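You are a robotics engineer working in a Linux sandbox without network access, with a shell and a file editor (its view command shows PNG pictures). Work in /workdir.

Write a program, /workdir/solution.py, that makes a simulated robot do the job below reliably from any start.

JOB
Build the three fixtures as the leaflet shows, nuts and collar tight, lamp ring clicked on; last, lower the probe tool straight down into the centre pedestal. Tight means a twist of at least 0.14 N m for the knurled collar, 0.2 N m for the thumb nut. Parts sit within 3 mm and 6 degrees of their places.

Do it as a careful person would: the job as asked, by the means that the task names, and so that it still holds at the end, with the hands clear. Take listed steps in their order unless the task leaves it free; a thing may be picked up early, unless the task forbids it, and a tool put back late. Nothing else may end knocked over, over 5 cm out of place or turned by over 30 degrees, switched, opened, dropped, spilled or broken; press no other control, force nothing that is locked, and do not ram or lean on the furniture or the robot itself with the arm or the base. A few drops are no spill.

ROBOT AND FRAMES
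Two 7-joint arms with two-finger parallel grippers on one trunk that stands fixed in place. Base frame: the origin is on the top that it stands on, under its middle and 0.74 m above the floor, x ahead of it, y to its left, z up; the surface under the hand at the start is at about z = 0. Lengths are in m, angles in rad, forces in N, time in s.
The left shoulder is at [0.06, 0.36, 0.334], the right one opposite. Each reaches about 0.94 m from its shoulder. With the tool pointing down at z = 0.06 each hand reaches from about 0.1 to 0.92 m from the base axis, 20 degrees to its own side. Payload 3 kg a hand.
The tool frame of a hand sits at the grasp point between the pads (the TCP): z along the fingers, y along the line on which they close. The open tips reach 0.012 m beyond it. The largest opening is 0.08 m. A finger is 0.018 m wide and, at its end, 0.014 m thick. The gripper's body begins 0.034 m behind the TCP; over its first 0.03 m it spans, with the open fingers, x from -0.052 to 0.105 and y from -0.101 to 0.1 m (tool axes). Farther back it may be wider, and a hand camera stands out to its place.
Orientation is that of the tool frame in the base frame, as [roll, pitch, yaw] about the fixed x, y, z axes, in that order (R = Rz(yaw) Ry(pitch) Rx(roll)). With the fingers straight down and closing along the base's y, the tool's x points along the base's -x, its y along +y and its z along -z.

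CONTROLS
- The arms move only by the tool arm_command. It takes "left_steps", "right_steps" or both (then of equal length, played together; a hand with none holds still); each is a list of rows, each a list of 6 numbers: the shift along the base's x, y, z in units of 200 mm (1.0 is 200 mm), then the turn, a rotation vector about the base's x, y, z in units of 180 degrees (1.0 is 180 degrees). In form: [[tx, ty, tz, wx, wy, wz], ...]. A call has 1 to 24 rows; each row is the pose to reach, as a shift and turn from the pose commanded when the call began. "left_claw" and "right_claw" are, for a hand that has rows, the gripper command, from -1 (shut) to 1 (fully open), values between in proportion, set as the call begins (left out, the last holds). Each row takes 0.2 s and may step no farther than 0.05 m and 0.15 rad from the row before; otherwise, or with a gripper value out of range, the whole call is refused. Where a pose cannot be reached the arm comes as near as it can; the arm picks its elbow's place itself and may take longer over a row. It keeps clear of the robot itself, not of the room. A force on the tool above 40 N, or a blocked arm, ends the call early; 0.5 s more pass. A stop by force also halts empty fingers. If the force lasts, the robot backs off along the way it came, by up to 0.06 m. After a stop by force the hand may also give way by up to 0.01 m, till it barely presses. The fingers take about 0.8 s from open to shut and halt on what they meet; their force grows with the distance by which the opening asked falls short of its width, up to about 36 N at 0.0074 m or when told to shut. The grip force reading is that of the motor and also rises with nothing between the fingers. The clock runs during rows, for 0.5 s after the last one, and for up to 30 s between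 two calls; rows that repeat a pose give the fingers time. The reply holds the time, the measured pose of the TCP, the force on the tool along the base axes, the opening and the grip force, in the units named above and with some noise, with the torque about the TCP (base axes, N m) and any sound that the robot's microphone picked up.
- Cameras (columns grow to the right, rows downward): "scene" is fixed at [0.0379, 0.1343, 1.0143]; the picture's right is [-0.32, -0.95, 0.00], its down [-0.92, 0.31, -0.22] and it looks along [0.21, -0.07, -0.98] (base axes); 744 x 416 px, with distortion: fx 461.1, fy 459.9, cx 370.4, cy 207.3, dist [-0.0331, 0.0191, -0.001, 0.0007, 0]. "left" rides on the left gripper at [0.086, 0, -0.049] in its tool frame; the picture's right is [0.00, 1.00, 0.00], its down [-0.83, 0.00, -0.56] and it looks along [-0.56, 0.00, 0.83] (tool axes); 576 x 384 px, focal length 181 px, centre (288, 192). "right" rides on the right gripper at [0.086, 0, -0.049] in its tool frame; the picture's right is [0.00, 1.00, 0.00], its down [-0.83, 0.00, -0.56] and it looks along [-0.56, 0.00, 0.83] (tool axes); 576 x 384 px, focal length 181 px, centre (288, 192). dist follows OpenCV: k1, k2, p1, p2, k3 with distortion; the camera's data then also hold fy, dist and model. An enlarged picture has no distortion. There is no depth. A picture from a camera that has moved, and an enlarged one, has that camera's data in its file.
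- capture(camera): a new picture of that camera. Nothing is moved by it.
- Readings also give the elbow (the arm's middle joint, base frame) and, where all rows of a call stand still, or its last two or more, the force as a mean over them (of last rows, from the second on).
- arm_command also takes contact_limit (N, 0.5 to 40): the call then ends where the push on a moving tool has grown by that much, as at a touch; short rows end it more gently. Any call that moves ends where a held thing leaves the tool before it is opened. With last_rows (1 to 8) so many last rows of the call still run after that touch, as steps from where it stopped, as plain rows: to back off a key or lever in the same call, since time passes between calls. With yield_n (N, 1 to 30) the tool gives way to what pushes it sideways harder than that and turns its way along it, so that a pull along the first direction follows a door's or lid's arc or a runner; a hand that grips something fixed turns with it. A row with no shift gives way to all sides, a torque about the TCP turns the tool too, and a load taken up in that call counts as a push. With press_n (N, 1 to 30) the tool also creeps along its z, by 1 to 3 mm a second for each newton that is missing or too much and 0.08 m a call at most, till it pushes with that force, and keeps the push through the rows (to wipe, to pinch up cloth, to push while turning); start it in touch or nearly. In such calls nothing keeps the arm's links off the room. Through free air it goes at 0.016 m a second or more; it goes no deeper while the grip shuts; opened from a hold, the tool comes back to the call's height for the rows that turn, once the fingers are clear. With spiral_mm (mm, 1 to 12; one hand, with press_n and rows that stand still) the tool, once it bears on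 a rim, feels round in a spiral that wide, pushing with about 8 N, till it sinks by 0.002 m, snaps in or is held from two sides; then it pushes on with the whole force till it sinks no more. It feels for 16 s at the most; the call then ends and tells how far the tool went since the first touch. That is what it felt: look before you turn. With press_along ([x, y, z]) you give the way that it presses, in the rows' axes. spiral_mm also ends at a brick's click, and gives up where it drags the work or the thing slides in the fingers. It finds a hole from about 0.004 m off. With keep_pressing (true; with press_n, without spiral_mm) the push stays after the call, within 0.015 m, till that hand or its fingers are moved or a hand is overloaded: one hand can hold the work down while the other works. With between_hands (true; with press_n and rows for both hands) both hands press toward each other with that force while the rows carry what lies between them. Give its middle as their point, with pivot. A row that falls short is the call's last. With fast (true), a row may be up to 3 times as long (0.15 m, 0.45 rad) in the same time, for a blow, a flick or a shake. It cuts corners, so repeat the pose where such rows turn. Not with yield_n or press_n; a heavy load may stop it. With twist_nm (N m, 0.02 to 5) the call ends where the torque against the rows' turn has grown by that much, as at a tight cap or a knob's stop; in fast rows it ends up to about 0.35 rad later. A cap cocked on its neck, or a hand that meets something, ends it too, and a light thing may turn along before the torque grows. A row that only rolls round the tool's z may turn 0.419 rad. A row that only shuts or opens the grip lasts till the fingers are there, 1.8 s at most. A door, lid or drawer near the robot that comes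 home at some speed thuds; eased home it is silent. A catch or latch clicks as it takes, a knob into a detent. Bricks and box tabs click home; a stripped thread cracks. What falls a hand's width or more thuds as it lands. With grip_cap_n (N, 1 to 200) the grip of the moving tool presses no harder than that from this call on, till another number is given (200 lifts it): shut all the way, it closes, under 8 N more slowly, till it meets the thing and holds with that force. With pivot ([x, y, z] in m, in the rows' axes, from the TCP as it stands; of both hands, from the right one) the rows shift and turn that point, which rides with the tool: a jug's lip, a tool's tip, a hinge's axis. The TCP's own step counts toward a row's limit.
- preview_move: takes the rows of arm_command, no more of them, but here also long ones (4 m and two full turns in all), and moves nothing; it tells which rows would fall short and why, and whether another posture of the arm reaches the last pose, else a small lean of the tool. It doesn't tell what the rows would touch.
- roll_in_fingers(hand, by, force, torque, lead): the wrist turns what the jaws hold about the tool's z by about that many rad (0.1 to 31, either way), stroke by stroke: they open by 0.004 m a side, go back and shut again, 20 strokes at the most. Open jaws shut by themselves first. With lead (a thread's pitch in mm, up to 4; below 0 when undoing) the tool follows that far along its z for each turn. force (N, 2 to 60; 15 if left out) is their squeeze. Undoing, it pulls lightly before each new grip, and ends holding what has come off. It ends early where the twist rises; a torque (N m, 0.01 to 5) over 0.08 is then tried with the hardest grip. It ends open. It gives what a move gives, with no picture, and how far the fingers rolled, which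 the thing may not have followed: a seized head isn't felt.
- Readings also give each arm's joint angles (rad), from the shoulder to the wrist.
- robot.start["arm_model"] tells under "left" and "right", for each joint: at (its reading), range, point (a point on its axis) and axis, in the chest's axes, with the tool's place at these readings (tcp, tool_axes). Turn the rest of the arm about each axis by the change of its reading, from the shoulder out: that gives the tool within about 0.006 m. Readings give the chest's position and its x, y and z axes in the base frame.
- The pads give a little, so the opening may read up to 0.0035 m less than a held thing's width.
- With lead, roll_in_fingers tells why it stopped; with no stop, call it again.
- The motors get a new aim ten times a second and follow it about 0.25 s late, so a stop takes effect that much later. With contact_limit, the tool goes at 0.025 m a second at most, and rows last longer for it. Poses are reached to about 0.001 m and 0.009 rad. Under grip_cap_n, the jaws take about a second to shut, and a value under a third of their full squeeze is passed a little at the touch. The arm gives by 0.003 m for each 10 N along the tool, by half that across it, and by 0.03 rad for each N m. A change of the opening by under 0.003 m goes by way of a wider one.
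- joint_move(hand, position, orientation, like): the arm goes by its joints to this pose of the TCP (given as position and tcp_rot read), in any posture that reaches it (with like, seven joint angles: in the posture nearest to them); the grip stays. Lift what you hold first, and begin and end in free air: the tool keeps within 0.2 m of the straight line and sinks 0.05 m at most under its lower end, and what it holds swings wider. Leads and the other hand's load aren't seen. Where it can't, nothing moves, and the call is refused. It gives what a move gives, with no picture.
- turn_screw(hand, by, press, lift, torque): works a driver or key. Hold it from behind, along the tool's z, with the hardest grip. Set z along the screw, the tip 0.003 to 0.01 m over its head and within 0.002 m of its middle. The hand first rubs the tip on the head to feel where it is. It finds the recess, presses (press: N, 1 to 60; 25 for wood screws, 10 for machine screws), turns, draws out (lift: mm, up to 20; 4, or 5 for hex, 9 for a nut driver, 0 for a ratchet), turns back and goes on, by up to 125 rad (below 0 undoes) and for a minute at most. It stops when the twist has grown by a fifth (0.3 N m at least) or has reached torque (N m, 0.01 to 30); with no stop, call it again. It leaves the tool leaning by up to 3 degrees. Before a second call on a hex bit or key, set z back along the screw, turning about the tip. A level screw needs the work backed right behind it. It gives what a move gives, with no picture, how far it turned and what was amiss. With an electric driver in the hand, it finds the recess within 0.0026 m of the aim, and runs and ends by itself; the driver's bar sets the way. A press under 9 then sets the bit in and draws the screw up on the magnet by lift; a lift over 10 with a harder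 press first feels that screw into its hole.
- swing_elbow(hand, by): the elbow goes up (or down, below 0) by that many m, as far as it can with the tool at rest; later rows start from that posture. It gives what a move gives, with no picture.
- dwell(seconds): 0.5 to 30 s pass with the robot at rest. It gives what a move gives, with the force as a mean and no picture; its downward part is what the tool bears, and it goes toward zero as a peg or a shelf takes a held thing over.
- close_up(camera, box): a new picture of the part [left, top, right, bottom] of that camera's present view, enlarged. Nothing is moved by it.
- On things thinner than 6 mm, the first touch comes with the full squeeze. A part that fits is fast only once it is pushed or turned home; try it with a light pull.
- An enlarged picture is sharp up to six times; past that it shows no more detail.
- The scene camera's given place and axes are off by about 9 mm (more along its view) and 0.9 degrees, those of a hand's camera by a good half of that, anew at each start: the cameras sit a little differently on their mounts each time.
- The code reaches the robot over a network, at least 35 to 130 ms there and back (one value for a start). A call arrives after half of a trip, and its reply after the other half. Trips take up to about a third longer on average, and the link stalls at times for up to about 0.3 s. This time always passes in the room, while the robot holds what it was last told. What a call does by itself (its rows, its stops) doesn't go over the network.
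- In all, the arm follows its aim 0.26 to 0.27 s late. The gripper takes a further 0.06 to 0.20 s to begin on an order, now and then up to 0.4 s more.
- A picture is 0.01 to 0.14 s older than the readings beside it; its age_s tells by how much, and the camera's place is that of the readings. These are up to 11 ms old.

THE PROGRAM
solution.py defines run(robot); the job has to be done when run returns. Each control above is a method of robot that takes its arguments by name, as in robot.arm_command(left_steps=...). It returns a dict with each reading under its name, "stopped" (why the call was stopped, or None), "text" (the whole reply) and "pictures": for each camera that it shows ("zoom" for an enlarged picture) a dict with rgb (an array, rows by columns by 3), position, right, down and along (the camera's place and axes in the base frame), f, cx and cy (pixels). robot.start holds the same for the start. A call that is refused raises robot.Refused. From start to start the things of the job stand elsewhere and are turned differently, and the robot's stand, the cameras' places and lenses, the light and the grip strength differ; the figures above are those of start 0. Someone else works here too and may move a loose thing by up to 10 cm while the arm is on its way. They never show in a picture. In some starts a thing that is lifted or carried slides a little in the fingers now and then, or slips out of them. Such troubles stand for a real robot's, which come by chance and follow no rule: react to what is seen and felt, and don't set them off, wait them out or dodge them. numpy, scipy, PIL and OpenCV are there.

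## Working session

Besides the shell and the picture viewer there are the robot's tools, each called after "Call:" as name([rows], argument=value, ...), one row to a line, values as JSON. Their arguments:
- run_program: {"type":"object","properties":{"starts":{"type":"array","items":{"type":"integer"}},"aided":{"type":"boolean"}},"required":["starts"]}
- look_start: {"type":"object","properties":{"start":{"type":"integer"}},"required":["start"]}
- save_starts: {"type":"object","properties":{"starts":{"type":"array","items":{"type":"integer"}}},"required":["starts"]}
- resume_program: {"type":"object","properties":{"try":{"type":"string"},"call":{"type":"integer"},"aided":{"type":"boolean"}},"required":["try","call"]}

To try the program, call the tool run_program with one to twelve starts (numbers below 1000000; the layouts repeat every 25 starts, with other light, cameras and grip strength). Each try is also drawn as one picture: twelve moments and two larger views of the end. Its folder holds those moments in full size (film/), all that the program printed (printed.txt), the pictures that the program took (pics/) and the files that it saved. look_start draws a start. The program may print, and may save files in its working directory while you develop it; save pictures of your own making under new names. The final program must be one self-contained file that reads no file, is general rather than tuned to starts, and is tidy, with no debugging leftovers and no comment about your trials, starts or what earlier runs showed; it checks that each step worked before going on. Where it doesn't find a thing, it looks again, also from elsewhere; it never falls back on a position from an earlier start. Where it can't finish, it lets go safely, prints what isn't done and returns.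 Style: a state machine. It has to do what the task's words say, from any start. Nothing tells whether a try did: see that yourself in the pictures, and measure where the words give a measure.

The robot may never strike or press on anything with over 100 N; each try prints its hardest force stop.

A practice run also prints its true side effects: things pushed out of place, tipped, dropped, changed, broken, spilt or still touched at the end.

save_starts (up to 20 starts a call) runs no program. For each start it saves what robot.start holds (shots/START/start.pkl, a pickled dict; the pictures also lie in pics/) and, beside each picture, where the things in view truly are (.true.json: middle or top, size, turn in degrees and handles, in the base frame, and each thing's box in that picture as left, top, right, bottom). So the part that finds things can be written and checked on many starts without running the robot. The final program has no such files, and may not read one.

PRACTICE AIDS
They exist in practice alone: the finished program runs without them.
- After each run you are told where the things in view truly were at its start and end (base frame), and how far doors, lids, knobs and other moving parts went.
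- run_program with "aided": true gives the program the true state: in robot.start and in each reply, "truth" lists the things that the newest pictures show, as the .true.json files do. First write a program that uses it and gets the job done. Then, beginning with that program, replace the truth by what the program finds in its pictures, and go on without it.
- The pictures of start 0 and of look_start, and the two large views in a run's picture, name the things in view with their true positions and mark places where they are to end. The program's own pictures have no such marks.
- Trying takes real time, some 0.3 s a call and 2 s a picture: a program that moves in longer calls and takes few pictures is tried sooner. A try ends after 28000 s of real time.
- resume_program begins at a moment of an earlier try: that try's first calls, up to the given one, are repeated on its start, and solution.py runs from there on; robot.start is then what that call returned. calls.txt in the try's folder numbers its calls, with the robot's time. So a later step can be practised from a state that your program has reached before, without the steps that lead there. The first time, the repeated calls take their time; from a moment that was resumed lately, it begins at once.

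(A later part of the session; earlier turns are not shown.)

```bash
cd /workdir && cat src/f_plan.py hooks.py build.sh lg
```

```text
# ---------------------------------------------------------------- the steps of the leaflet

Grip = namedtuple("Grip", "pose width")
CLEARANCE = 8 * MM


class Step:
    """How one part goes onto its host. Places and widths are in mm.

    seat: where the part's foot ends, and entry: the height at which it first meets anything (host's frame).
    tips: where the fingertips hold the part (its own frame); they may also be a way along u.
    widths: how wide it is there, across v and across u; a round part has one.
    thread: how far a screwed part is screwed down, and twist: the torque that it is to hold.
    click: the push that snaps a part on.
    """

    def __init__(self, part, host, seat, entry, tips, widths, along=0, thread=0, twist=0.0, click=0.0):
        self.part, self.host, self.thread, self.twist, self.click = part, host, thread * MM, twist, click
        self.seat, self.depth = Pose(np.array(seat) * MM), (entry - seat[2]) * MM
        self.tips = [np.add(tips, (u, 0, 0)) * MM for u in sorted({0, -along, along})]
        ways = range(0, 360, 15 if len(widths) == 1 else 90)
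        self.ways = [(way * DEG, widths[way // 90 % len(widths)] * MM) for way in ways]

    def grips(self, lean=0.0):
        """Hand poses in the part's frame, with the fingertips at the right height."""
        cos, sin = np.cos(lean), abs(np.sin(lean))
        drop = max(TIP * cos + 6 * MM * sin, 9 * MM * (cos + sin))
        return [Grip(hand_pose(tips + UP * drop, way, lean), width)
                for tips in self.tips for way, width in self.ways if width + CLEARANCE < FULL_OPENING]


STEPS = [
    Step(ROTARY, BASE_PLATE, (-118.2, 0, 12), 37, (0, 0, 2), (52, 92), along=28),
    Step(PEDESTAL, BASE_PLATE, (0, 11, 12), 22, (0, -11, 18), (27.2, 27.2)),
    Step(NEST, BASE_PLATE, (122, 0, 11.7), 38, (0, 0, 2), (51.8, 103.6), along=34),
    Step(NUTS[0], BASE_PLATE, (-86.2, 0, 24), 37, (0, 0, 11), (24.4,), thread=6, twist=0.2),
    Step(NUTS[1], BASE_PLATE, (158.7, 0, 24.4), 38, (0, 0, 11), (24.4,), thread=6, twist=0.2),
    Step(CHROME, ROTARY, (-14, 0, 4.2), 12, (0, 0, 20), (19.8,)),
    Step(STEEL, ROTARY, (-14, 0, 12), 40, (0, 0, 0.7), (37.8, 43.6)),
    Step(CORE, CHROME, (0, 0, 13), 36, (0, 0, 24.5), (17.6,)),
    Step(BLUE_RING, CHROME, (0, 0, 12.9), 44, (0, 0, 1.2), (29.8,)),
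    Step(CONTACT, PEDESTAL, (0, -11, 10), 39.7, (0, 0, 31), (10.6,)),
    Step(CELL, PEDESTAL, (0, 25.3, 6.3), 15, (0, 0, 13), (14.1,)),
    Step(BARREL, PEDESTAL, (0, -11, 19.7), 50.5, (0, 0, 44), (17,)),
    Step(COLLAR, BARREL, (0, 0, 14.3), 62, (0, 0, 6), (27.2,), thread=4, twist=0.14),
    Step(LAMP_RING, BARREL, (0, 0, 55), 62, (0, 0, 1.2), (22.6,), thread=2, click=20),
    Step(HOUSING, NEST, (-16, 0, 8.6), 12.6, (0, 0, 5.5), (39.8, 61.6)),
    Step(KEY, CORE, (0, 0, 10.4), 30.8, (0, 0, 47), (21.4, 99)),
    Step(STYLUS, HOUSING, (16, 5, 1.8), 14.4, (0, 0, 55), (20.7, 99)),
    Step(PROBE, LAMP_RING, (0, 0, -24.6), 10, (0, 0, 52), (19.8, 99)),
]


# ---------------------------------------------------------------- planning

HOVER = Pose(UP * 45 * MM)
Purpose = Enum("Purpose", "SEAT FETCH DRAG")
Plan = namedtuple("Plan", "arm grip goal purpose")
LEANS = np.array([-25, -15, 0, 15, 25, 35, 40, 45, 50, 55]) * DEG
Route = namedtuple("Route", "up over joints_over joints_at_end")


def room(hand, opening, points):
    """The gap between the hand and the nearest of the points, or the table."""
    shape = gripper(opening)
    up = hand.R[2]
    lows = [hand.p[2] + up[:2] @ p.centre - np.abs(up[:2]) @ p.half + min(up[2] * p.low, up[2] * p.high) for p in shape]
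    local = hand.to_local(points[points[:, 2] > min(lows) - 0.2 * MM])
    local = local[(np.abs(local[:, :2]) < 0.125).all(1)]
    return min(distance(shape, local).min(initial=0.02), min(lows[:-2]))


def part_room(kind, pose, points):
    """The gap between a part and the nearest of the points."""
    local = pose.to_local(points)
    return distance(kind.shape, local[np.linalg.norm(local[:, :2], axis=1) < kind.size + 0.03]).min(initial=0.03)


def easiest(rated):
    return [entry[1] for entry in sorted(rated, key=lambda entry: entry[0])]


class Scene:
    """Where the things were last seen, and the ways between them."""

    def __init__(self, arms):
        self.arms, self.things = arms, {}
        self.columns = np.vstack([skin([rod(100, 0, 160)], 8 * MM) + arm.base for arm in arms])

    def __getitem__(self, kind):
        return self.things[kind].pose

    def __setitem__(self, kind, pose):
        self.things[kind] = Thing(kind, pose)

    def others(self, *kinds):
        return [thing for kind, thing in self.things.items() if kind not in kinds]

    def obstacles(self, *kinds, near=None):
        """Points on the arms' bases and on all things but these."""
        points = np.vstack([self.columns] + [thing.points for thing in self.others(*kinds)])
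        return points if near is None else points[np.linalg.norm((points - near)[:, :2], axis=1) < 0.21]

    def blockers(self, kind, point):
        """The things that may hide a part of this one."""
        return [(thing.pose, thing.kind.shape) for thing in self.others(kind, LEAFLET)
                if np.linalg.norm(thing.pose.p - point) < thing.kind.size + kind.size + 0.06]

    def seat(self, step):
        return Pose.level((self[step.host] * step.seat).p, self[BASE_PLATE].yaw)

    def route(self, arm, start, joints, path, opening, load=None):
        """The lowest clear way from the start to the path: up along the fingers, across by the joints, then down.

        load: a kind and its pose in the hand.
        """
        points = self.obstacles(*load[:1] if load else ())

        def clear(hand):
            if load and min(part_room(load[0], hand * load[1], points), (hand * load[1]).p[2]) < 12 * MM:
                return False
            return room(hand.shifted(-UP * 0.012), opening, points) > 3 * MM

        for height in np.arange(min(start.p[2], path[0].p[2]), 0.4, 0.012):
            up, over = (pose * Pose(UP * max(height - pose.p[2], 0) / pose.R[2, 2]) for pose in (start, path[0]))
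            if not (clear(up) and clear(over)):
                continue
            first, arrival = arm.chain.follow(joints, arm.trace([start, up])), arm.posture([over] + path)
            if first is not None and arrival:
                count = int(np.abs(arrival[0] - first) @ [40, 40, 30, 30, 15, 15, 7]) + 2
                if all(clear(arm.chain.forward(angles)[0]) for angles in np.linspace(first, arrival[0], count)[1:-1]):
                    return Route(up, over, *arrival)
        return None

    @staticmethod
    def effort(arm, pose, grip, points):
        """How awkward it is for the arm to take this grip on a part at this pose."""
        hand = pose * grip.pose
        slack = min(arm.slack(hand), arm.slack(hand * HOVER))
        if slack < 0:
            return np.inf
        gap = np.inf
        for back in (0, 0.015, 0.04):
            gap = min(gap, room(hand * Pose(UP * back), grip.width + CLEARANCE, points))
            if gap < 2 * MM:
                return np.inf
        return ((max(14 * MM - gap, 0) / (4 * MM)) ** 2 + (max(30 * MM - slack, 0) / (12 * MM)) ** 2 + (arm.roll(hand) / 1.5) ** 2
                + (np.linalg.norm(hand.p - arm.base) / 0.4) ** 2 + abs(grip.pose.p[0]) / 0.012)

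    def rated_grips(self, step, arm, pose, lean=0.0):
        points = self.obstacles(step.part, near=pose.p)
        rated = [(self.effort(arm, pose, grip, points), grip) for grip in step.grips(lean)]
        return [(effort, grip) for effort, grip in rated if effort < np.inf]

    def viewpoints(self, kind):
        """Arms and hand poses from which to look closely at a thing, the easiest first."""
        spot = Pose(self[kind].p * [1, 1, 0])
        points = self.obstacles(near=spot.p)
        views = [(arm, Grip(hand_pose((0, 0, 0), way * DEG, lean * DEG) * Pose(UP * (0.07 + kind.height)), 0.04))
                 for arm in self.arms for way in range(0, 360, 30) for lean in (0, 20, 40)]
        rated = [(self.effort(arm, spot, grip, points), (arm, spot * grip.pose)) for arm, grip in views]
        return easiest(entry for entry in rated if entry[0] < np.inf)

    def places(self, step):
        """For each arm, the rated grips with which it can seat the part."""
        return {arm: self.rated_grips(step, arm, self.seat(step)) for arm in self.arms}

    def assembly_plans(self, step, pose, places):
        """Ways to take the part from this pose straight to its seat, the easiest first."""
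        seat, period, plans = self.seat(step), step.part.period, []
        for arm in self.arms:
            for effort, grip in self.rated_grips(step, arm, pose) if places[arm] else ():
                ends = [(more + 0.2 * abs(wrap((seat * end.pose).yaw - (pose * grip.pose).yaw)), end.pose)
                        for more, end in places[arm] if np.allclose(end.pose.p, grip.pose.p)
                        and (not period or abs(wrap(end.pose.yaw - grip.pose.yaw, period)) < DEG)]
                if ends:
                    more, end = min(ends, key=lambda rated: rated[0])
                    plans.append((effort + more, Plan(arm, grip, seat * end * grip.pose.inv(), Purpose.SEAT)))
        return easiest(plans)

    def free_spots(self, step, places):
        """Level poses on the table from which the part can go to its seat, the nearest first."""
        kind = step.part
        spots = step_grid((0.15, 0.025), (0.475, 0.025), 0) + [0.29, 0, 0]
        spots = spots[cKDTree(self.obstacles(kind)[:, :2]).query(spots[:, :2])[0] > min(kind.size, 0.03) + 0.022]
        for spot in spots[np.argsort(np.linalg.norm(spots - self[kind].p, axis=1))]:
            goal = Pose.level(spot, self[BASE_PLATE].yaw)
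            if (min(np.linalg.norm(spot - arm.base) for arm in self.arms) > 0.335
                    and part_room(kind, goal, self.obstacles(kind, near=spot)) > 18 * MM and self.assembly_plans(step, goal, places)):
                yield goal

    def picks(self, step, pose):
        """Rated pairs of an arm and a grip, upright or leaning, that take the part at this pose."""
        return ((effort + (lean / (20 * DEG)) ** 2, (arm, grip)) for lean in LEANS for arm in self.arms
                for effort, grip in self.rated_grips(step, arm, pose, lean))

    def fetch_plans(self, step, places):
        """Ways to lift an awkward part to a free spot."""
        pose, kind = self[step.part], step.part
        picks = easiest(self.picks(step, pose))
        spots = list(islice(self.free_spots(step, places), 14)) if picks else []
        for arm, grip in picks:
            for goal in spots:
                if not kind.period:
                    goal = Pose.level(goal.p, pose.yaw + arm.bearing(goal.p) - arm.bearing(pose.p))
                points = self.obstacles(kind, near=goal.p)
                if self.effort(arm, goal, grip, points) < 14:
                    yield Plan(arm, grip, goal, Purpose.FETCH)
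                    break

    def presses(self, kind, arm):
        """Poses of the shut hand with the edge of its fingertips on the part, near its middle and low down first."""
        thing, rated = self.things[kind], []
        for spot in step_grid((0.024, 0.006), (0.024, 0.006), 0):
            under = [prism.high for prism in bodies(kind.shape) if prism.distance(spot + UP * (prism.high + prism.low) / 2) < -2 * MM]
            for yaw, lean in step_grid((30 * DEG, 15 * DEG), (10 * DEG, 5 * DEG)) + [arm.bearing(thing.pose.p), 45 * DEG] if under else ():
                hand = hand_pose(thing.pose.to_world(spot + UP * max(under)), yaw, lean) * Pose((-7.5 * MM, 0, 11 * MM))
                rated.append((np.linalg.norm(spot) + max(under) + 0.02 * abs(yaw - arm.bearing(thing.pose.p)), hand))
        return [hand for hand in easiest(rated) if arm.slack(hand) > 0 and room(hand.shifted(UP * 3 * MM), 0, thing.points) > 0]

    def drag_plans(self, step):
        """Ways to slide a part that cannot be gripped to a place where it can."""
        pose, kind = self[step.part], step.part
        arm = min(self.arms, key=lambda arm: np.linalg.norm(pose.p - arm.base))
        points = self.obstacles(kind, near=pose.p)
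        presses = [hand for hand in self.presses(kind, arm) if room(hand.shifted(-UP * 3 * MM), 0, points) > 2 * MM][:60]
        loose = points[np.linalg.norm((points - arm.base)[:, :2], axis=1) > 0.101]
        least = min(part_room(kind, pose, loose) - MM, 8 * MM)
        for length in np.arange(0.04, 0.17, 0.02) if presses else ():
            for way in sorted(range(-100, 101, 20), key=abs):
                shift = turn(UP * (arm.bearing(pose.p) + way * DEG))[:, 0] * length
                lane = np.linspace(0, 1, 7)[1:, None] * shift
                if (all(part_room(kind, pose.shifted(offset), loose) > least for offset in lane)
                        and any(effort < 12 for effort, _ in self.picks(step, pose.shifted(shift)))):
                    for hand in presses:
                        if all(arm.slack(hand.shifted(offset)) > 0 and room(hand.shifted(offset - UP * 3 * MM), 0, points) > 2 * MM
                               for offset in lane):
                            yield Plan(arm, Grip(pose.inv() * hand, -CLEARANCE), pose.shifted(shift), Purpose.DRAG)
                            break




# ======================= development hooks
import pickle, time, io, re, traceback
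from PIL import Image
np.set_printoptions(precision=2, suppress=True, linewidth=200)
_LOG = open('log.txt', 'w')
_N = {'calls': 0, 'state': 0, 'pic': 0}
def log(*a):
    _print(*a, file=_LOG, flush=True)
_print = print
def show(P): return '(%.1f %.1f %.1f y%.1f t%.1f)' % (*(P.p * 1000), P.yaw / DEG, P.tilt / DEG)
def overlay(view, items, gamma=0.7):
    im = (255 * (view.smooth / 255) ** gamma).astype(np.uint8)
    for shape, pose in items:
        e = Edges(shape, pose, view, 0.6 * MM, np.clip(shape_size(shape) / 25, 0.6 * MM, 3 * MM))
        if not len(e.points): continue
        e.match(0.4 * MM); ok = (np.abs(e.errors(pose)) < np.maximum(0.45 * MM, 1.1 * e.scale)) & (e.weight > 0.25)
        for p, o in zip(e.pixels, ok):
            cv2.circle(im, tuple(int(round(x * 16)) for x in p), 12, (0, 255, 0) if o else (255, 0, 255), -1, cv2.LINE_AA, 4)
    return Image.fromarray(im).rotate(180)
_KINDS = {k.name: k for k in [BASE_PLATE, LEAFLET, PARTS_RACK, TOOL_RACK, STAND] + [s.part for s in STEPS]}
class _P(pickle.Pickler):
    def persistent_id(s, o):
        if isinstance(o, Kind): return ('kind', o.name)
        if isinstance(o, Link): return ('link', '')
        if isinstance(o, State): return ('state', o.name)
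        if isinstance(o, Purpose): return ('purpose', o.name)
        if isinstance(o, type) and o.__name__ in globals() and globals()[o.__name__] is o and o.__module__ == Pose.__module__: return ('class', o.__name__)
class _U(pickle.Unpickler):
    def persistent_load(s, i):
        return _KINDS[i[1]] if i[0] == 'kind' else s.link if i[0] == 'link' else State[i[1]] if i[0] == 'state' else Purpose[i[1]] if i[0] == 'purpose' else globals()[i[1]]
def dump(o, f): 
    with open(f, 'wb') as h: _P(h).dump(o)
_call = Link.call
def _logged(self, control, **k):
    t = time.time()
    try: r = _call(self, control, **k)
    except self.robot.Refused as e:
        log('  *REFUSED', control, e); raise
    _N['calls'] += 1
    if control in ('capture', 'close_up'): return r
    if control == 'preview_move':
        log('   #%d preview %s' % (_N['calls'], 'ok' if 'every row is in reach' in r['text'] else r['text'][:150])); return r
    h = k.get('hand') or ('left' if 'left_steps' in k else 'right')
    opts = {a: (round(b, 3) if isinstance(b, float) else b) for a, b in k.items() if 'steps' not in a and a not in ('hand', 'position', 'orientation', 'like')}
    R = Rotation.from_euler('xyz', r[h + '_tcp_rot']).as_matrix() @ FLIP
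    said = ' | '.join(l for l in r['text'].split('\n') if not re.match(r'(clock|left_|right_|chest|left joints|right joints|stops so far)', l) and l.strip())
    said = re.sub('the force on the tool changed by as much as was asked[^|]*', 'TOUCH', said).replace('; the commanded pose is now the measured one', '').replace(' tool went since the first touch', '').replace('it sank and bears again, or is held from two sides', 'SANK').replace('stopped in row', 'stop row').replace(' (right hand)', '').replace(' (left hand)', '')
    log(('  *' if said or 'press_n' in k or 'contact_limit' in k or control not in ('arm_command', 'joint_move') else '   ') + '#%d t%.0f %s%s %s %s -> %s o%.1f F%s T%s q%s %s' % (_N['calls'], r['clock'], h[0], len(k.get(h + '_steps', '')), '' if control == 'arm_command' else control, opts or '',
        show(Pose(r[h + '_position'], R)), r[h + '_opening'] * 1000, r[h + '_wrist_force'], r[h + '_ft_torque'], str(np.round(r[h + '_joint angles'], 1).tolist()).replace(' ', ''), said[:420]))
    return r
Link.call = _logged
def _watch(name, get):
    f = getattr(Job, name)
    def g(self, *a, **k):
        r = f(self, *a, **k)
        kind, guess, views = get(self, *a, **k)
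        _N['pic'] += 1
        log('  FIT%d %s %s sup %.2f n%d d=%s %s' % (_N['pic'], name, kind.name, r.support, r.count, (r.pose.p - guess.p) * 1000, show(r.pose)))
        overlay(views[0], [(kind.shape, r.pose)]).save('fit%03d.jpg' % _N['pic'], quality=88)
        dump((kind, guess, r.pose, [(v.__dict__ | {'smooth': v.smooth.round().astype(np.uint8)}) for v in views]), 'fit%03d.pkl' % _N['pic'])
        return r
    setattr(Job, name, g)
_watch('refine', lambda self, kind, guess, views, shift, also=(), **k: (kind, guess, [v.behind(self.scene.blockers(kind, guess.p) + list(also)) for v in views]))
_watch('in_hand', lambda self, view, *a, **k: (self.part, view.hand * self.held, [view]))
_watch('slanted', lambda self, kind, guess, views: (kind, guess, views))
_enter = Job.enter
STOP = lambda job, state: False
def _entered(self, state):
    _N['state'] += 1
    if STOP(self, state): return State.DONE
    keep = {k: v for k, v in self.__dict__.items() if not (k in ('tiles', 'overviews') and state.value > State.MAP.value)}
    if state.value > State.MAP.value:
        for a in self.arms: a.shots = []
    if state.name in ('MAP', 'NEXT_STEP', 'PLAN', 'GRASP', 'ALIGN', 'INSERT', 'SCREW', 'CLICK', 'SEARCH', 'DRAG', 'CARRY', 'RELEASE'):
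        dump((state, keep, dict(_N)), 'state%03d.pkl' % _N['state'])
    extra = ''
    if state is State.APPROACH: extra = '%s grip %s w%.0f goal %s %s' % (self.arm.hand, show(self.chosen.grip.pose), self.chosen.grip.width * 1000, show(self.chosen.goal), self.chosen.purpose.name)
    if state is State.RELEASE and self.held: extra = 'height %.2f' % (self.height() * 1000)
    log('S%d #%d %s %s real %.0f %s' % (_N['state'], _N['calls'], state.name, self.part.name if self.done < len(STEPS) else '', time.time() - _T0, extra))
    r = _enter(self, state)
    if state is State.MAP:
        for k, t in self.scene.things.items(): log('    ', k.name, show(t.pose))
    return r
Job.enter = _entered
def print(*a):
    _print(*a); log('PRINT', *a)
_T0 = time.time()
RESUME = None
def run(robot):
    try:
        if RESUME is None:
            return Job(robot).run()
        import base64, zlib
        u = _U(io.BytesIO(zlib.decompress(base64.b64decode(RESUME)))); u.link = Link(robot)
        state, keep, n = u.load(); _N.update(n); _N['state'] -= 1
        job = Job.__new__(Job); job.tiles, job.overviews = {}, {}; job.__dict__.update(keep)
        if 'left_position' not in robot.start: u.link.call('dwell', seconds=0.5)
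        resumed(job, state)
    except Exception:
        log(traceback.format_exc()); raise
def resumed(job, state): job.run(state)
#!/bin/bash
# build.sh clean | build.sh [-r statefile] [extra.py]
cd /workdir
if [ "$1" = clean ]; then cat src/[a-y]_*.py > solution.py; exit; fi
cat src/[a-y]_*.py hooks.py > solution.py
if [ "$1" = -r ]; then python3 -c "
import base64,zlib,sys
print('RESUME =',repr(base64.b64encode(zlib.compress(open('$2','rb').read())).decode()))" >> solution.py
n=$(basename $2 .pkl | sed 's/state0*//'); grep "^S$n " $(dirname $2)/log.txt; shift 2; fi
[ -n "$1" ] && cat $1 >> solution.py
python3 -m py_compile solution.py
#!/bin/bash
# compact log of the newest (or given) try
d=${1:-$(ls -d runs/*_start* | tail -1)}; grep -E "^S[0-9]+ #[0-9]+ (APPROACH|RELEASE|SEARCH|GIVE|DRAG|INSPECT)|^  \*|FIT|slid|PRINT|Trace|Error|File|preview [lr]" $d/log.txt | sed -E "s/'//g; s/contact_limit/cl/; s/ T\[[^]]*\]//; s/ q\[[^]]*\]//; s/ real [0-9]+//" | grep -vE "cl: 6. -> [^|]*\] *$" | cut -c1-${W:-260}
```

Call:
run_program(starts=[3,0])

```text
start 3: the program ran to its end; ended at 801 s after 443 calls; force stops 1, the hardest at 40 N; side effects: none; picture: runs/028_start3/film.png
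truly, at the start (base frame, m): rotary base middle [0.136, 0.098, 0.009], turned -124.0 degrees; steel plate middle [0.323, 0.257, 0.004], turned -94.0 degrees; chrome barrel middle [0.405, 0.288, 0.022], turned -90.0 degrees; blue ring middle [0.234, 0.194, 0.005], turned -59.0 degrees; brass core middle [0.405, 0.246, 0.02], turned -90.0 degrees; trial key tool middle [0.405, -0.325, 0.056], turned -90.0 degrees; pedestal block middle [0.318, -0.467, 0.02], turned -74.0 degrees; green cell middle [0.422, 0.374, 0.013], turned -102.0 degrees; spring contact middle [0.405, 0.204, 0.024], turned -90.0 degrees; pedestal barrel middle [0.405, 0.162, 0.035], turned -90.0 degrees; trial probe tool middle [0.405, -0.269, 0.047], turned -90.0 degrees; nest base middle [0.249, -0.306, 0.006], turned -98.0 degrees; reader housing middle [0.337, -0.328, 0.007], turned -101.0 degrees; trial stylus tool middle [0.405, -0.381, 0.047], turned -90.0 degrees; knurled collar middle [0.226, 0.26, 0.007], turned -88.0 degrees; lamp ring middle [0.297, 0.406, 0.005], turned -109.0 degrees
truly, at the end (base frame, m): rotary base middle [0.31, 0.068, 0.021], turned -90.0 degrees; steel plate middle [0.309, 0.082, 0.027], turned -90.0 degrees; chrome barrel middle [0.309, 0.082, 0.034], turned -90.0 degrees; blue ring middle [0.309, 0.082, 0.034], turned -59.0 degrees; brass core middle [0.309, 0.082, 0.045], turned -90.0 degrees; trial key tool middle [0.309, 0.081, 0.07], turned -90.0 degrees; pedestal block middle [0.321, -0.05, 0.032], turned -90.0 degrees; green cell middle [0.346, -0.05, 0.031], turned -102.0 degrees; spring contact middle [0.31, -0.05, 0.042], turned -90.0 degrees; pedestal barrel middle [0.31, -0.05, 0.063], turned -88.0 degrees; trial probe tool middle [0.311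, -0.051, 0.094], turned -90.0 degrees; nest base middle [0.31, -0.172, 0.018], turned -90.0 degrees; reader housing middle [0.31, -0.156, 0.028], turned -90.0 degrees; trial stylus tool middle [0.315, -0.173, 0.057], turned -90.0 degrees; knurled collar middle [0.31, -0.05, 0.053], turned -58.0 degrees; lamp ring middle [0.31, -0.05, 0.092], turned -153.0 degrees
nest base: the arm did not get there (it found no way there; nothing moved)
knurled collar: the arm did not get there (it found no way there; nothing moved)
knurled collar: the arm did not get there (it found no way there; nothing moved)

start 0: the program ran to its end; ended at 45 s after 26 calls; force stops 0; side effects: none; picture: runs/028_start0/film.png
truly, at the start (base frame, m): rotary base middle [0.23, 0.202, 0.009], turned -80.0 degrees; steel plate middle [0.339, 0.216, 0.014], turned -91.0 degrees; chrome barrel middle [0.405, 0.288, 0.022], turned -90.0 degrees; blue ring middle [0.186, 0.322, 0.005], turned -59.0 degrees; brass core middle [0.405, 0.246, 0.02], turned -90.0 degrees; trial key tool middle [0.405, -0.325, 0.056], turned -90.0 degrees; pedestal block middle [0.22, -0.321, 0.02], turned -108.0 degrees; green cell middle [0.383, 0.415, 0.013], turned -109.0 degrees; spring contact middle [0.405, 0.204, 0.024], turned -90.0 degrees; pedestal barrel middle [0.405, 0.162, 0.035], turned -90.0 degrees; trial probe tool middle [0.405, -0.269, 0.047], turned -90.0 degrees; nest base middle [0.134, -0.187, 0.006], turned -132.0 degrees; reader housing middle [0.326, -0.348, 0.007], turned -85.0 degrees; trial stylus tool middle [0.405, -0.381, 0.047], turned -90.0 degrees; knurled collar middle [0.312, 0.304, 0.007], turned -84.0 degrees; lamp ring middle [0.323, 0.413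, 0.005], turned -75.0 degrees
truly, at the end (base frame, m): rotary base middle [0.23, 0.202, 0.009], turned -80.0 degrees; steel plate middle [0.339, 0.216, 0.014], turned -91.0 degrees; chrome barrel middle [0.405, 0.288, 0.022], turned -90.0 degrees; blue ring middle [0.186, 0.322, 0.005], turned -59.0 degrees; brass core middle [0.405, 0.246, 0.02], turned -90.0 degrees; trial key tool middle [0.405, -0.325, 0.056], turned -90.0 degrees; pedestal block middle [0.22, -0.321, 0.02], turned -108.0 degrees; green cell middle [0.383, 0.415, 0.013], turned -109.0 degrees; spring contact middle [0.405, 0.204, 0.024], turned -90.0 degrees; pedestal barrel middle [0.405, 0.162, 0.035], turned -90.0 degrees; trial probe tool middle [0.405, -0.269, 0.047], turned -90.0 degrees; nest base middle [0.134, -0.187, 0.006], turned -132.0 degrees; reader housing middle [0.326, -0.348, 0.007], turned -85.0 degrees; trial stylus tool middle [0.405, -0.381, 0.047], turned -90.0 degrees; knurled collar middle [0.312, 0.304, 0.007], turned -84.0 degrees; lamp ring middle [0.323, 0.413, 0.005], turned -75.0 degrees
Stopped at the rotary base: the hand cameras could not be calibrated on the base plate.
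Not done: rotary base, pedestal block, nest base, chrome barrel, steel plate, brass core, blue ring, spring contact, green cell, pedestal barrel, knurled collar, lamp ring, reader housing, key tool, stylus tool, probe tool
```

```bash
cd /workdir && W=230 ./lg runs/028_start3 | grep -vE "FIT.*sup (0.[89]|1)|slid" | sed -E 's/grip \([^)]*\) //; s/stop row [0-9]+: //; s/([0-9]\.[0-9]{2})[0-9]{5,}/\1/g' | tail -90; cat runs/028_start0/log.txt | cut -c1-200 | tail -30
```

```text
S6 #40 APPROACH rotary base right w52 goal (309.6 67.9 12.0 y-89.9 t0.0) SEAT
  FIT2 refine rotary base sup 0.58 n305 d=[ 1.16  1.96 -0.32] (136.0 98.2 -0.3 y56.3 t0.1)
  *#55 t121 r13  {cl: 7} -> (309.8 68.1 25.8 y90.1 t0.1) o51.3 F[0.4, 0.5, 0.3] TOUCH
S11 #55 RELEASE rotary base height -0.28
S16 #58 APPROACH pedestal block right w27 goal (440.0 -150.0 0.0 y-89.9 t0.0) FETCH
  FIT6 refine pedestal block sup 0.49 n424 d=[-0.15  0.07  0.15] (318.1 -467.1 0.1 y106.5 t0.1)
  *#72 t150 r8  {cl: 3} -> (429.3 -149.6 31.8 y0.3 t14.9) o27.0 F[-0.1, 0.4, -0.1] TOUCH
S19 #72 RELEASE pedestal block height 0.12
S22 #75 APPROACH pedestal block right w27 goal (320.8 -50.3 12.0 y-89.9 t0.0) SEAT
  FIT9 refine pedestal block sup 0.49 n416 d=[-0.08  0.18  0.12] (440.1 -149.3 0.1 y90.4 t0.0)
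  *#89 t172 r7  {cl: 7} -> (310.0 -51.1 42.1 y90.3 t0.0) o27.2 F[0.3, 1.2, 1.2] TOUCH
S27 #89 RELEASE pedestal block height 0.02
S32 #92 APPROACH nest base left w52 goal (309.9 -172.3 11.7 y-89.9 t0.0) SEAT
  *REFUSED joint_move it found no way there; nothing moved
PRINT nest base: the arm did not get there (it found no way there; nothing moved)
S34 #96 APPROACH nest base left w52 goal (190.0 -50.0 0.0 y-89.9 t0.0) FETCH
  FIT13 refine nest base sup 0.69 n298 d=[ 0.25 -0.71 -0.34] (249.5 -306.7 -0.3 y82.4 t0.2)
  *#108 t213 l8  {cl: 3} -> (191.3 -16.3 14.5 y-90.0 t14.9) o51.5 F[-0.3, -0.4, 0.2] TOUCH
S37 #108 RELEASE nest base height -0.12
S40 #111 APPROACH nest base left w52 goal (309.9 -172.3 11.7 y-89.9 t0.0) SEAT
  FIT16 refine nest base sup 0.67 n298 d=[-0.08  0.09 -0.13] (190.0 -49.7 -0.3 y90.1 t0.1)
  *#125 t237 l14  {cl: 7} -> (309.9 -172.2 26.0 y-89.8 t0.1) o51.1 F[-0.8, 0.2, 0.2] TOUCH
S45 #125 RELEASE nest base height -0.31
S50 #128 APPROACH chrome barrel left w20 goal (309.9 82.1 15.8 y-89.9 t0.0) SEAT
  FIT20 in_hand chrome barrel sup 0.72 n243 d=[ 0.12  0.28 -0.18] (308.7 82.9 40.1 y-90.0 t0.3)
  *#144 t262 l7  {cl: 7} -> (310.9 80.1 56.0 y-60.0 t0.2) o19.4 F[-0.7, -0.2, -0.2] TOUCH
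  *#145 t267 l3  {press_n: 10, press_along: [0, 0, -1], spiral_mm: 2} -> (308.9 82.6 47.9 y-59.9 t0.4) o19.4 F[0.7, 0.5, 1.6] the left: [-0.0021, 0.0027, -0.0079] | SANK
S55 #145 RELEASE chrome barrel height 0.45
S59 #148 INSPECT steel plate 
S61 #154 APPROACH steel plate right w38 goal (310.7 81.3 23.5 y90.1 t0.0) SEAT
  *#175 t320 r15  {cl: 7} -> (309.5 82.6 36.8 y90.0 t0.1) o36.8 F[0.3, 0.2, 1.4] TOUCH
S66 #175 RELEASE steel plate height 1.17
S71 #178 APPROACH brass core left w18 goal (309.1 82.3 28.8 y-89.9 t0.0) SEAT
  *#195 t349 l13  {cl: 7} -> (308.5 82.1 65.7 y-45.0 t0.5) o16.3 F[0.9, 0.3, 0.9] TOUCH
S76 #195 RELEASE brass core height -0.04
S81 #198 APPROACH blue ring right w30 goal (308.8 82.5 28.7 y0.1 t0.0) SEAT
  *#217 t382 r16  {cl: 7} -> (309.0 81.2 43.1 y74.9 t0.6) o28.4 F[-0.1, 0.5, 0.0] TOUCH
S86 #217 RELEASE blue ring height 0.57
S91 #220 APPROACH spring contact left w11 goal (309.7 -50.0 22.1 y-89.9 t0.0) SEAT
  FIT38 refine pedestal block sup 0.67 n415 d=[-0.06 -0.63 -0.05] (320.7 -50.5 12.0 y-89.7 t0.1)
  *#240 t416 l15  {cl: 7} -> (309.7 -50.5 64.4 y-59.9 t0.7) o9.8 F[0.0, 0.0, 1.1] TOUCH
S96 #240 RELEASE spring contact height -0.06
S101 #243 APPROACH green cell left w14 goal (346.0 -50.4 18.3 y0.1 t0.0) SEAT
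  *#258 t440 l7  {cl: 7} -> (345.4 -50.9 42.7 y0.1 t0.2) o13.5 F[0.1, 0.8, 0.6] TOUCH
S106 #258 RELEASE green cell height -0.84
S111 #261 APPROACH pedestal barrel left w17 goal (309.9 -50.2 31.8 y-89.9 t0.0) SEAT
  FIT46 refine pedestal block sup 0.66 n434 d=[-0.33 -0.27 -0.01] (320.5 -50.5 12.0 y-90.1 t0.1)
  *#276 t466 l16  {cl: 7} -> (309.3 -50.4 88.7 y-44.9 t0.7) o16.3 F[0.5, 0.3, 1.4] TOUCH
S116 #276 RELEASE pedestal barrel height 0.15
S121 #279 APPROACH knurled collar right w27 goal (309.3 -50.3 46.1 y-44.9 t0.0) SEAT
  *REFUSED joint_move it found no way there; nothing moved
PRINT knurled collar: the arm did not get there (it found no way there; nothing moved)
S123 #283 APPROACH knurled collar right w27 goal (309.3 -50.3 46.1 y-59.9 t0.0) SEAT
  *REFUSED joint_move it found no way there; nothing moved
PRINT knurled collar: the arm did not get there (it found no way there; nothing moved)
S125 #284 APPROACH knurled collar right w27 goal (309.3 -50.3 46.1 y30.1 t0.0) SEAT
  *#300 t510 r23  {cl: 7} -> (309.3 -50.7 68.6 y45.0 t0.1) o26.7 F[-0.4, -0.2, 1.2] TOUCH
  *#301 t577 r0 roll_in_fingers {by: 31, force: 20, torque: 0.21, lead: 1.0} -> (310.3 -49.6 66.7 y-95.3 t1.0) o41.3 F[-0.1, -0.1, 0.1] fingers rolled: 18.151 | strokes: 7
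  *#302 t600 r0 roll_in_fingers {by: 31, force: 20, torque: 0.21, lead: 1.0} -> (309.9 -49.5 65.8 y105.5 t1.0) o41.3 F[0.9, -0.2, 0.3] fingers rolled: 0.541 | strokes: 2 | stopped: the twist at the wrist rose to the torque asked f
S131 #302 RELEASE knurled collar height 1.13
S136 #305 APPROACH lamp ring left w23 goal (390.0 425.0 0.0 y0.5 t0.0) FETCH
  *#321 t627 l8  {cl: 3} -> (389.9 424.9 15.1 y15.4 t24.9) o21.7 F[-0.2, 0.1, 0.4] the force on the tool passed its limit at 40 N (the readings are from after the stop)
S139 #321 RELEASE lamp ring height -0.02
S142 #324 APPROACH lamp ring left w23 goal (309.3 -49.9 86.8 y-44.9 t0.0) SEAT
  FIT55 in_hand lamp ring sup 0.71 n167 d=[-0.02  0.09 -0.26] (309.2 -50.0 109.6 y-44.7 t0.5)
  *#340 t652 l6  {cl: 7} -> (310.0 -49.4 99.5 y-45.0 t0.6) o21.9 F[-0.9, 0.8, 0.3] heard: snap | TOUCH
  *#341 t655 l11  {press_n: 20} -> (310.7 -50.4 99.6 y-45.0 t1.0) o21.6 F[-5.8, 4.7, 20.0] 
S148 #341 RELEASE lamp ring height 0.04
S153 #344 APPROACH reader housing left w62 goal (190.0 -50.0 0.0 y-89.9 t0.0) FETCH
  *#356 t681 l8  {cl: 3} -> (189.4 -49.9 18.6 y0.2 t14.8) o61.1 F[1.2, 0.4, 0.8] TOUCH
S156 #356 RELEASE reader housing height 0.05
S159 #359 APPROACH reader housing right w40 goal (310.2 -156.4 20.1 y-89.9 t0.0) SEAT
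  *#380 t716 r5  {cl: 7} -> (310.3 -157.0 38.0 y90.0 t0.3) o39.1 F[0.5, 0.7, 0.7] TOUCH
S164 #380 RELEASE reader housing height 0.28
S169 #383 APPROACH key tool right w21 goal (308.7 81.8 39.3 y-89.9 t0.0) SEAT
  *#397 t741 r12  {cl: 7} -> (308.6 83.5 97.4 y90.0 t0.5) o20.1 F[-0.8, 0.1, 0.7] TOUCH
S174 #397 RELEASE key tool height -0.67
S179 #400 APPROACH stylus tool right w21 goal (315.2 -172.7 21.9 y-89.9 t0.0) SEAT
  *#416 t768 r9  {cl: 7} -> (314.5 -173.4 89.8 y89.7 t0.6) o19.9 F[0.8, -1.0, 1.4] TOUCH
S184 #416 RELEASE stylus tool height -0.17
S189 #419 APPROACH probe tool right w20 goal (309.8 -49.9 62.2 y-89.9 t0.0) SEAT
  *#434 t792 r17  {cl: 7} -> (310.8 -50.5 125.6 y90.0 t0.1) o19.4 F[-0.2, -0.5, 0.3] TOUCH
S194 #434 RELEASE probe tool height -0.71
S1 #0 SURVEY rotary base real 0 
   #1 t2 l8   -> (375.2 270.6 284.4 y0.1 t19.9) o80.2 F[0.4, -0.4, -0.5] T[-0.02, -0.02, 0.01] q[0.1,-0.4,0.1,2.6,0.1,1.3,0.2] 
   #7 t6 r14   -> (373.8 -269.9 284.1 y-0.0 t20.1) o80.0 F[0.2, -0.5, 0.2] T[-0.02, -0.02, 0.01] q[0.3,-0.4,-0.0,2.6,0.1,1.3,0.2] 
S2 #12 CALIBRATE rotary base real 22 
   #13 t21 r0 joint_move  -> (359.9 -640.4 280.1 y-20.1 t0.2) o80.0 F[-0.3, -0.5, -0.3] T[0.01, 0.02, 0.0] q[-0.7,-0.3,-0.0,2.6,-0.0,0.9,-0.4] 
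   #14 t22 r1   -> (360.2 -640.0 280.1 y-20.1 t0.2) o80.0 F[1.0, -0.1, -0.2] T[0.04, 0.01, -0.01] q[-0.7,-0.3,-0.0,2.6,-0.0,0.9,-0.4] 
   #15 t25 l11   -> (547.6 198.5 115.8 y31.5 t0.0) o80.2 F[-0.2, 0.6, -0.1] T[-0.04, 0.04, -0.04] q[0.1,0.3,0.2,2.4,-0.1,0.5,0.9] 
   #17 t27 l6   -> (529.1 79.9 114.5 y19.3 t0.1) o80.2 F[0.1, -0.8, 0.8] T[-0.01, 0.01, 0.02] q[0.3,0.4,0.2,2.2,-0.2,0.6,1.0] 
   #19 t31 l16   -> (529.1 80.2 114.6 y-80.7 t0.1) o80.2 F[-0.4, -0.4, 0.4] T[0.01, 0.01, -0.01] q[-0.0,0.4,0.5,2.2,-0.4,0.6,-0.6] 
   #21 t35 l16   -> (529.2 80.3 115.0 y179.2 t0.2) o80.2 F[-0.5, -0.1, 0.4] T[-0.01, -0.02, 0.01] q[-0.3,0.5,0.9,2.2,-0.6,0.7,-2.2] 
   #23 t38 l13   -> (511.1 -38.7 114.8 y-101.6 t0.1) o80.2 F[0.0, 0.2, 0.2] T[0.02, 0.01, 0.01] q[0.2,0.6,0.6,2.0,-0.5,0.7,-0.7] 
S3 #24 GIVE_UP rotary base real 43 
PRINT Stopped at the rotary base: the hand cameras could not be calibrated on the base plate.
PRINT Not done: rotary base, pedestal block, nest base, chrome barrel, steel plate, brass core, blue ring, spring contact, green cell, pedestal barrel, knurled collar, lamp ring, reader housing, key t
S4 #24 RETIRE rotary base real 43 
   #25 t44 l0 joint_move  -> (360.9 639.7 279.4 y20.1 t0.3) o80.2 F[-0.7, -0.2, -0.5] T[0.0, 0.0, 0.01] q[-0.7,-0.3,-0.0,2.6,-0.0,0.9,-0.4] 
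   #26 t45 l1   -> (360.3 640.1 279.7 y20.1 t0.2) o80.2 F[-0.3, 0.5, 1.3] T[-0.02, -0.01, -0.01] q[-0.7,-0.3,-0.0,2.6,-0.0,0.9,-0.4] 
```

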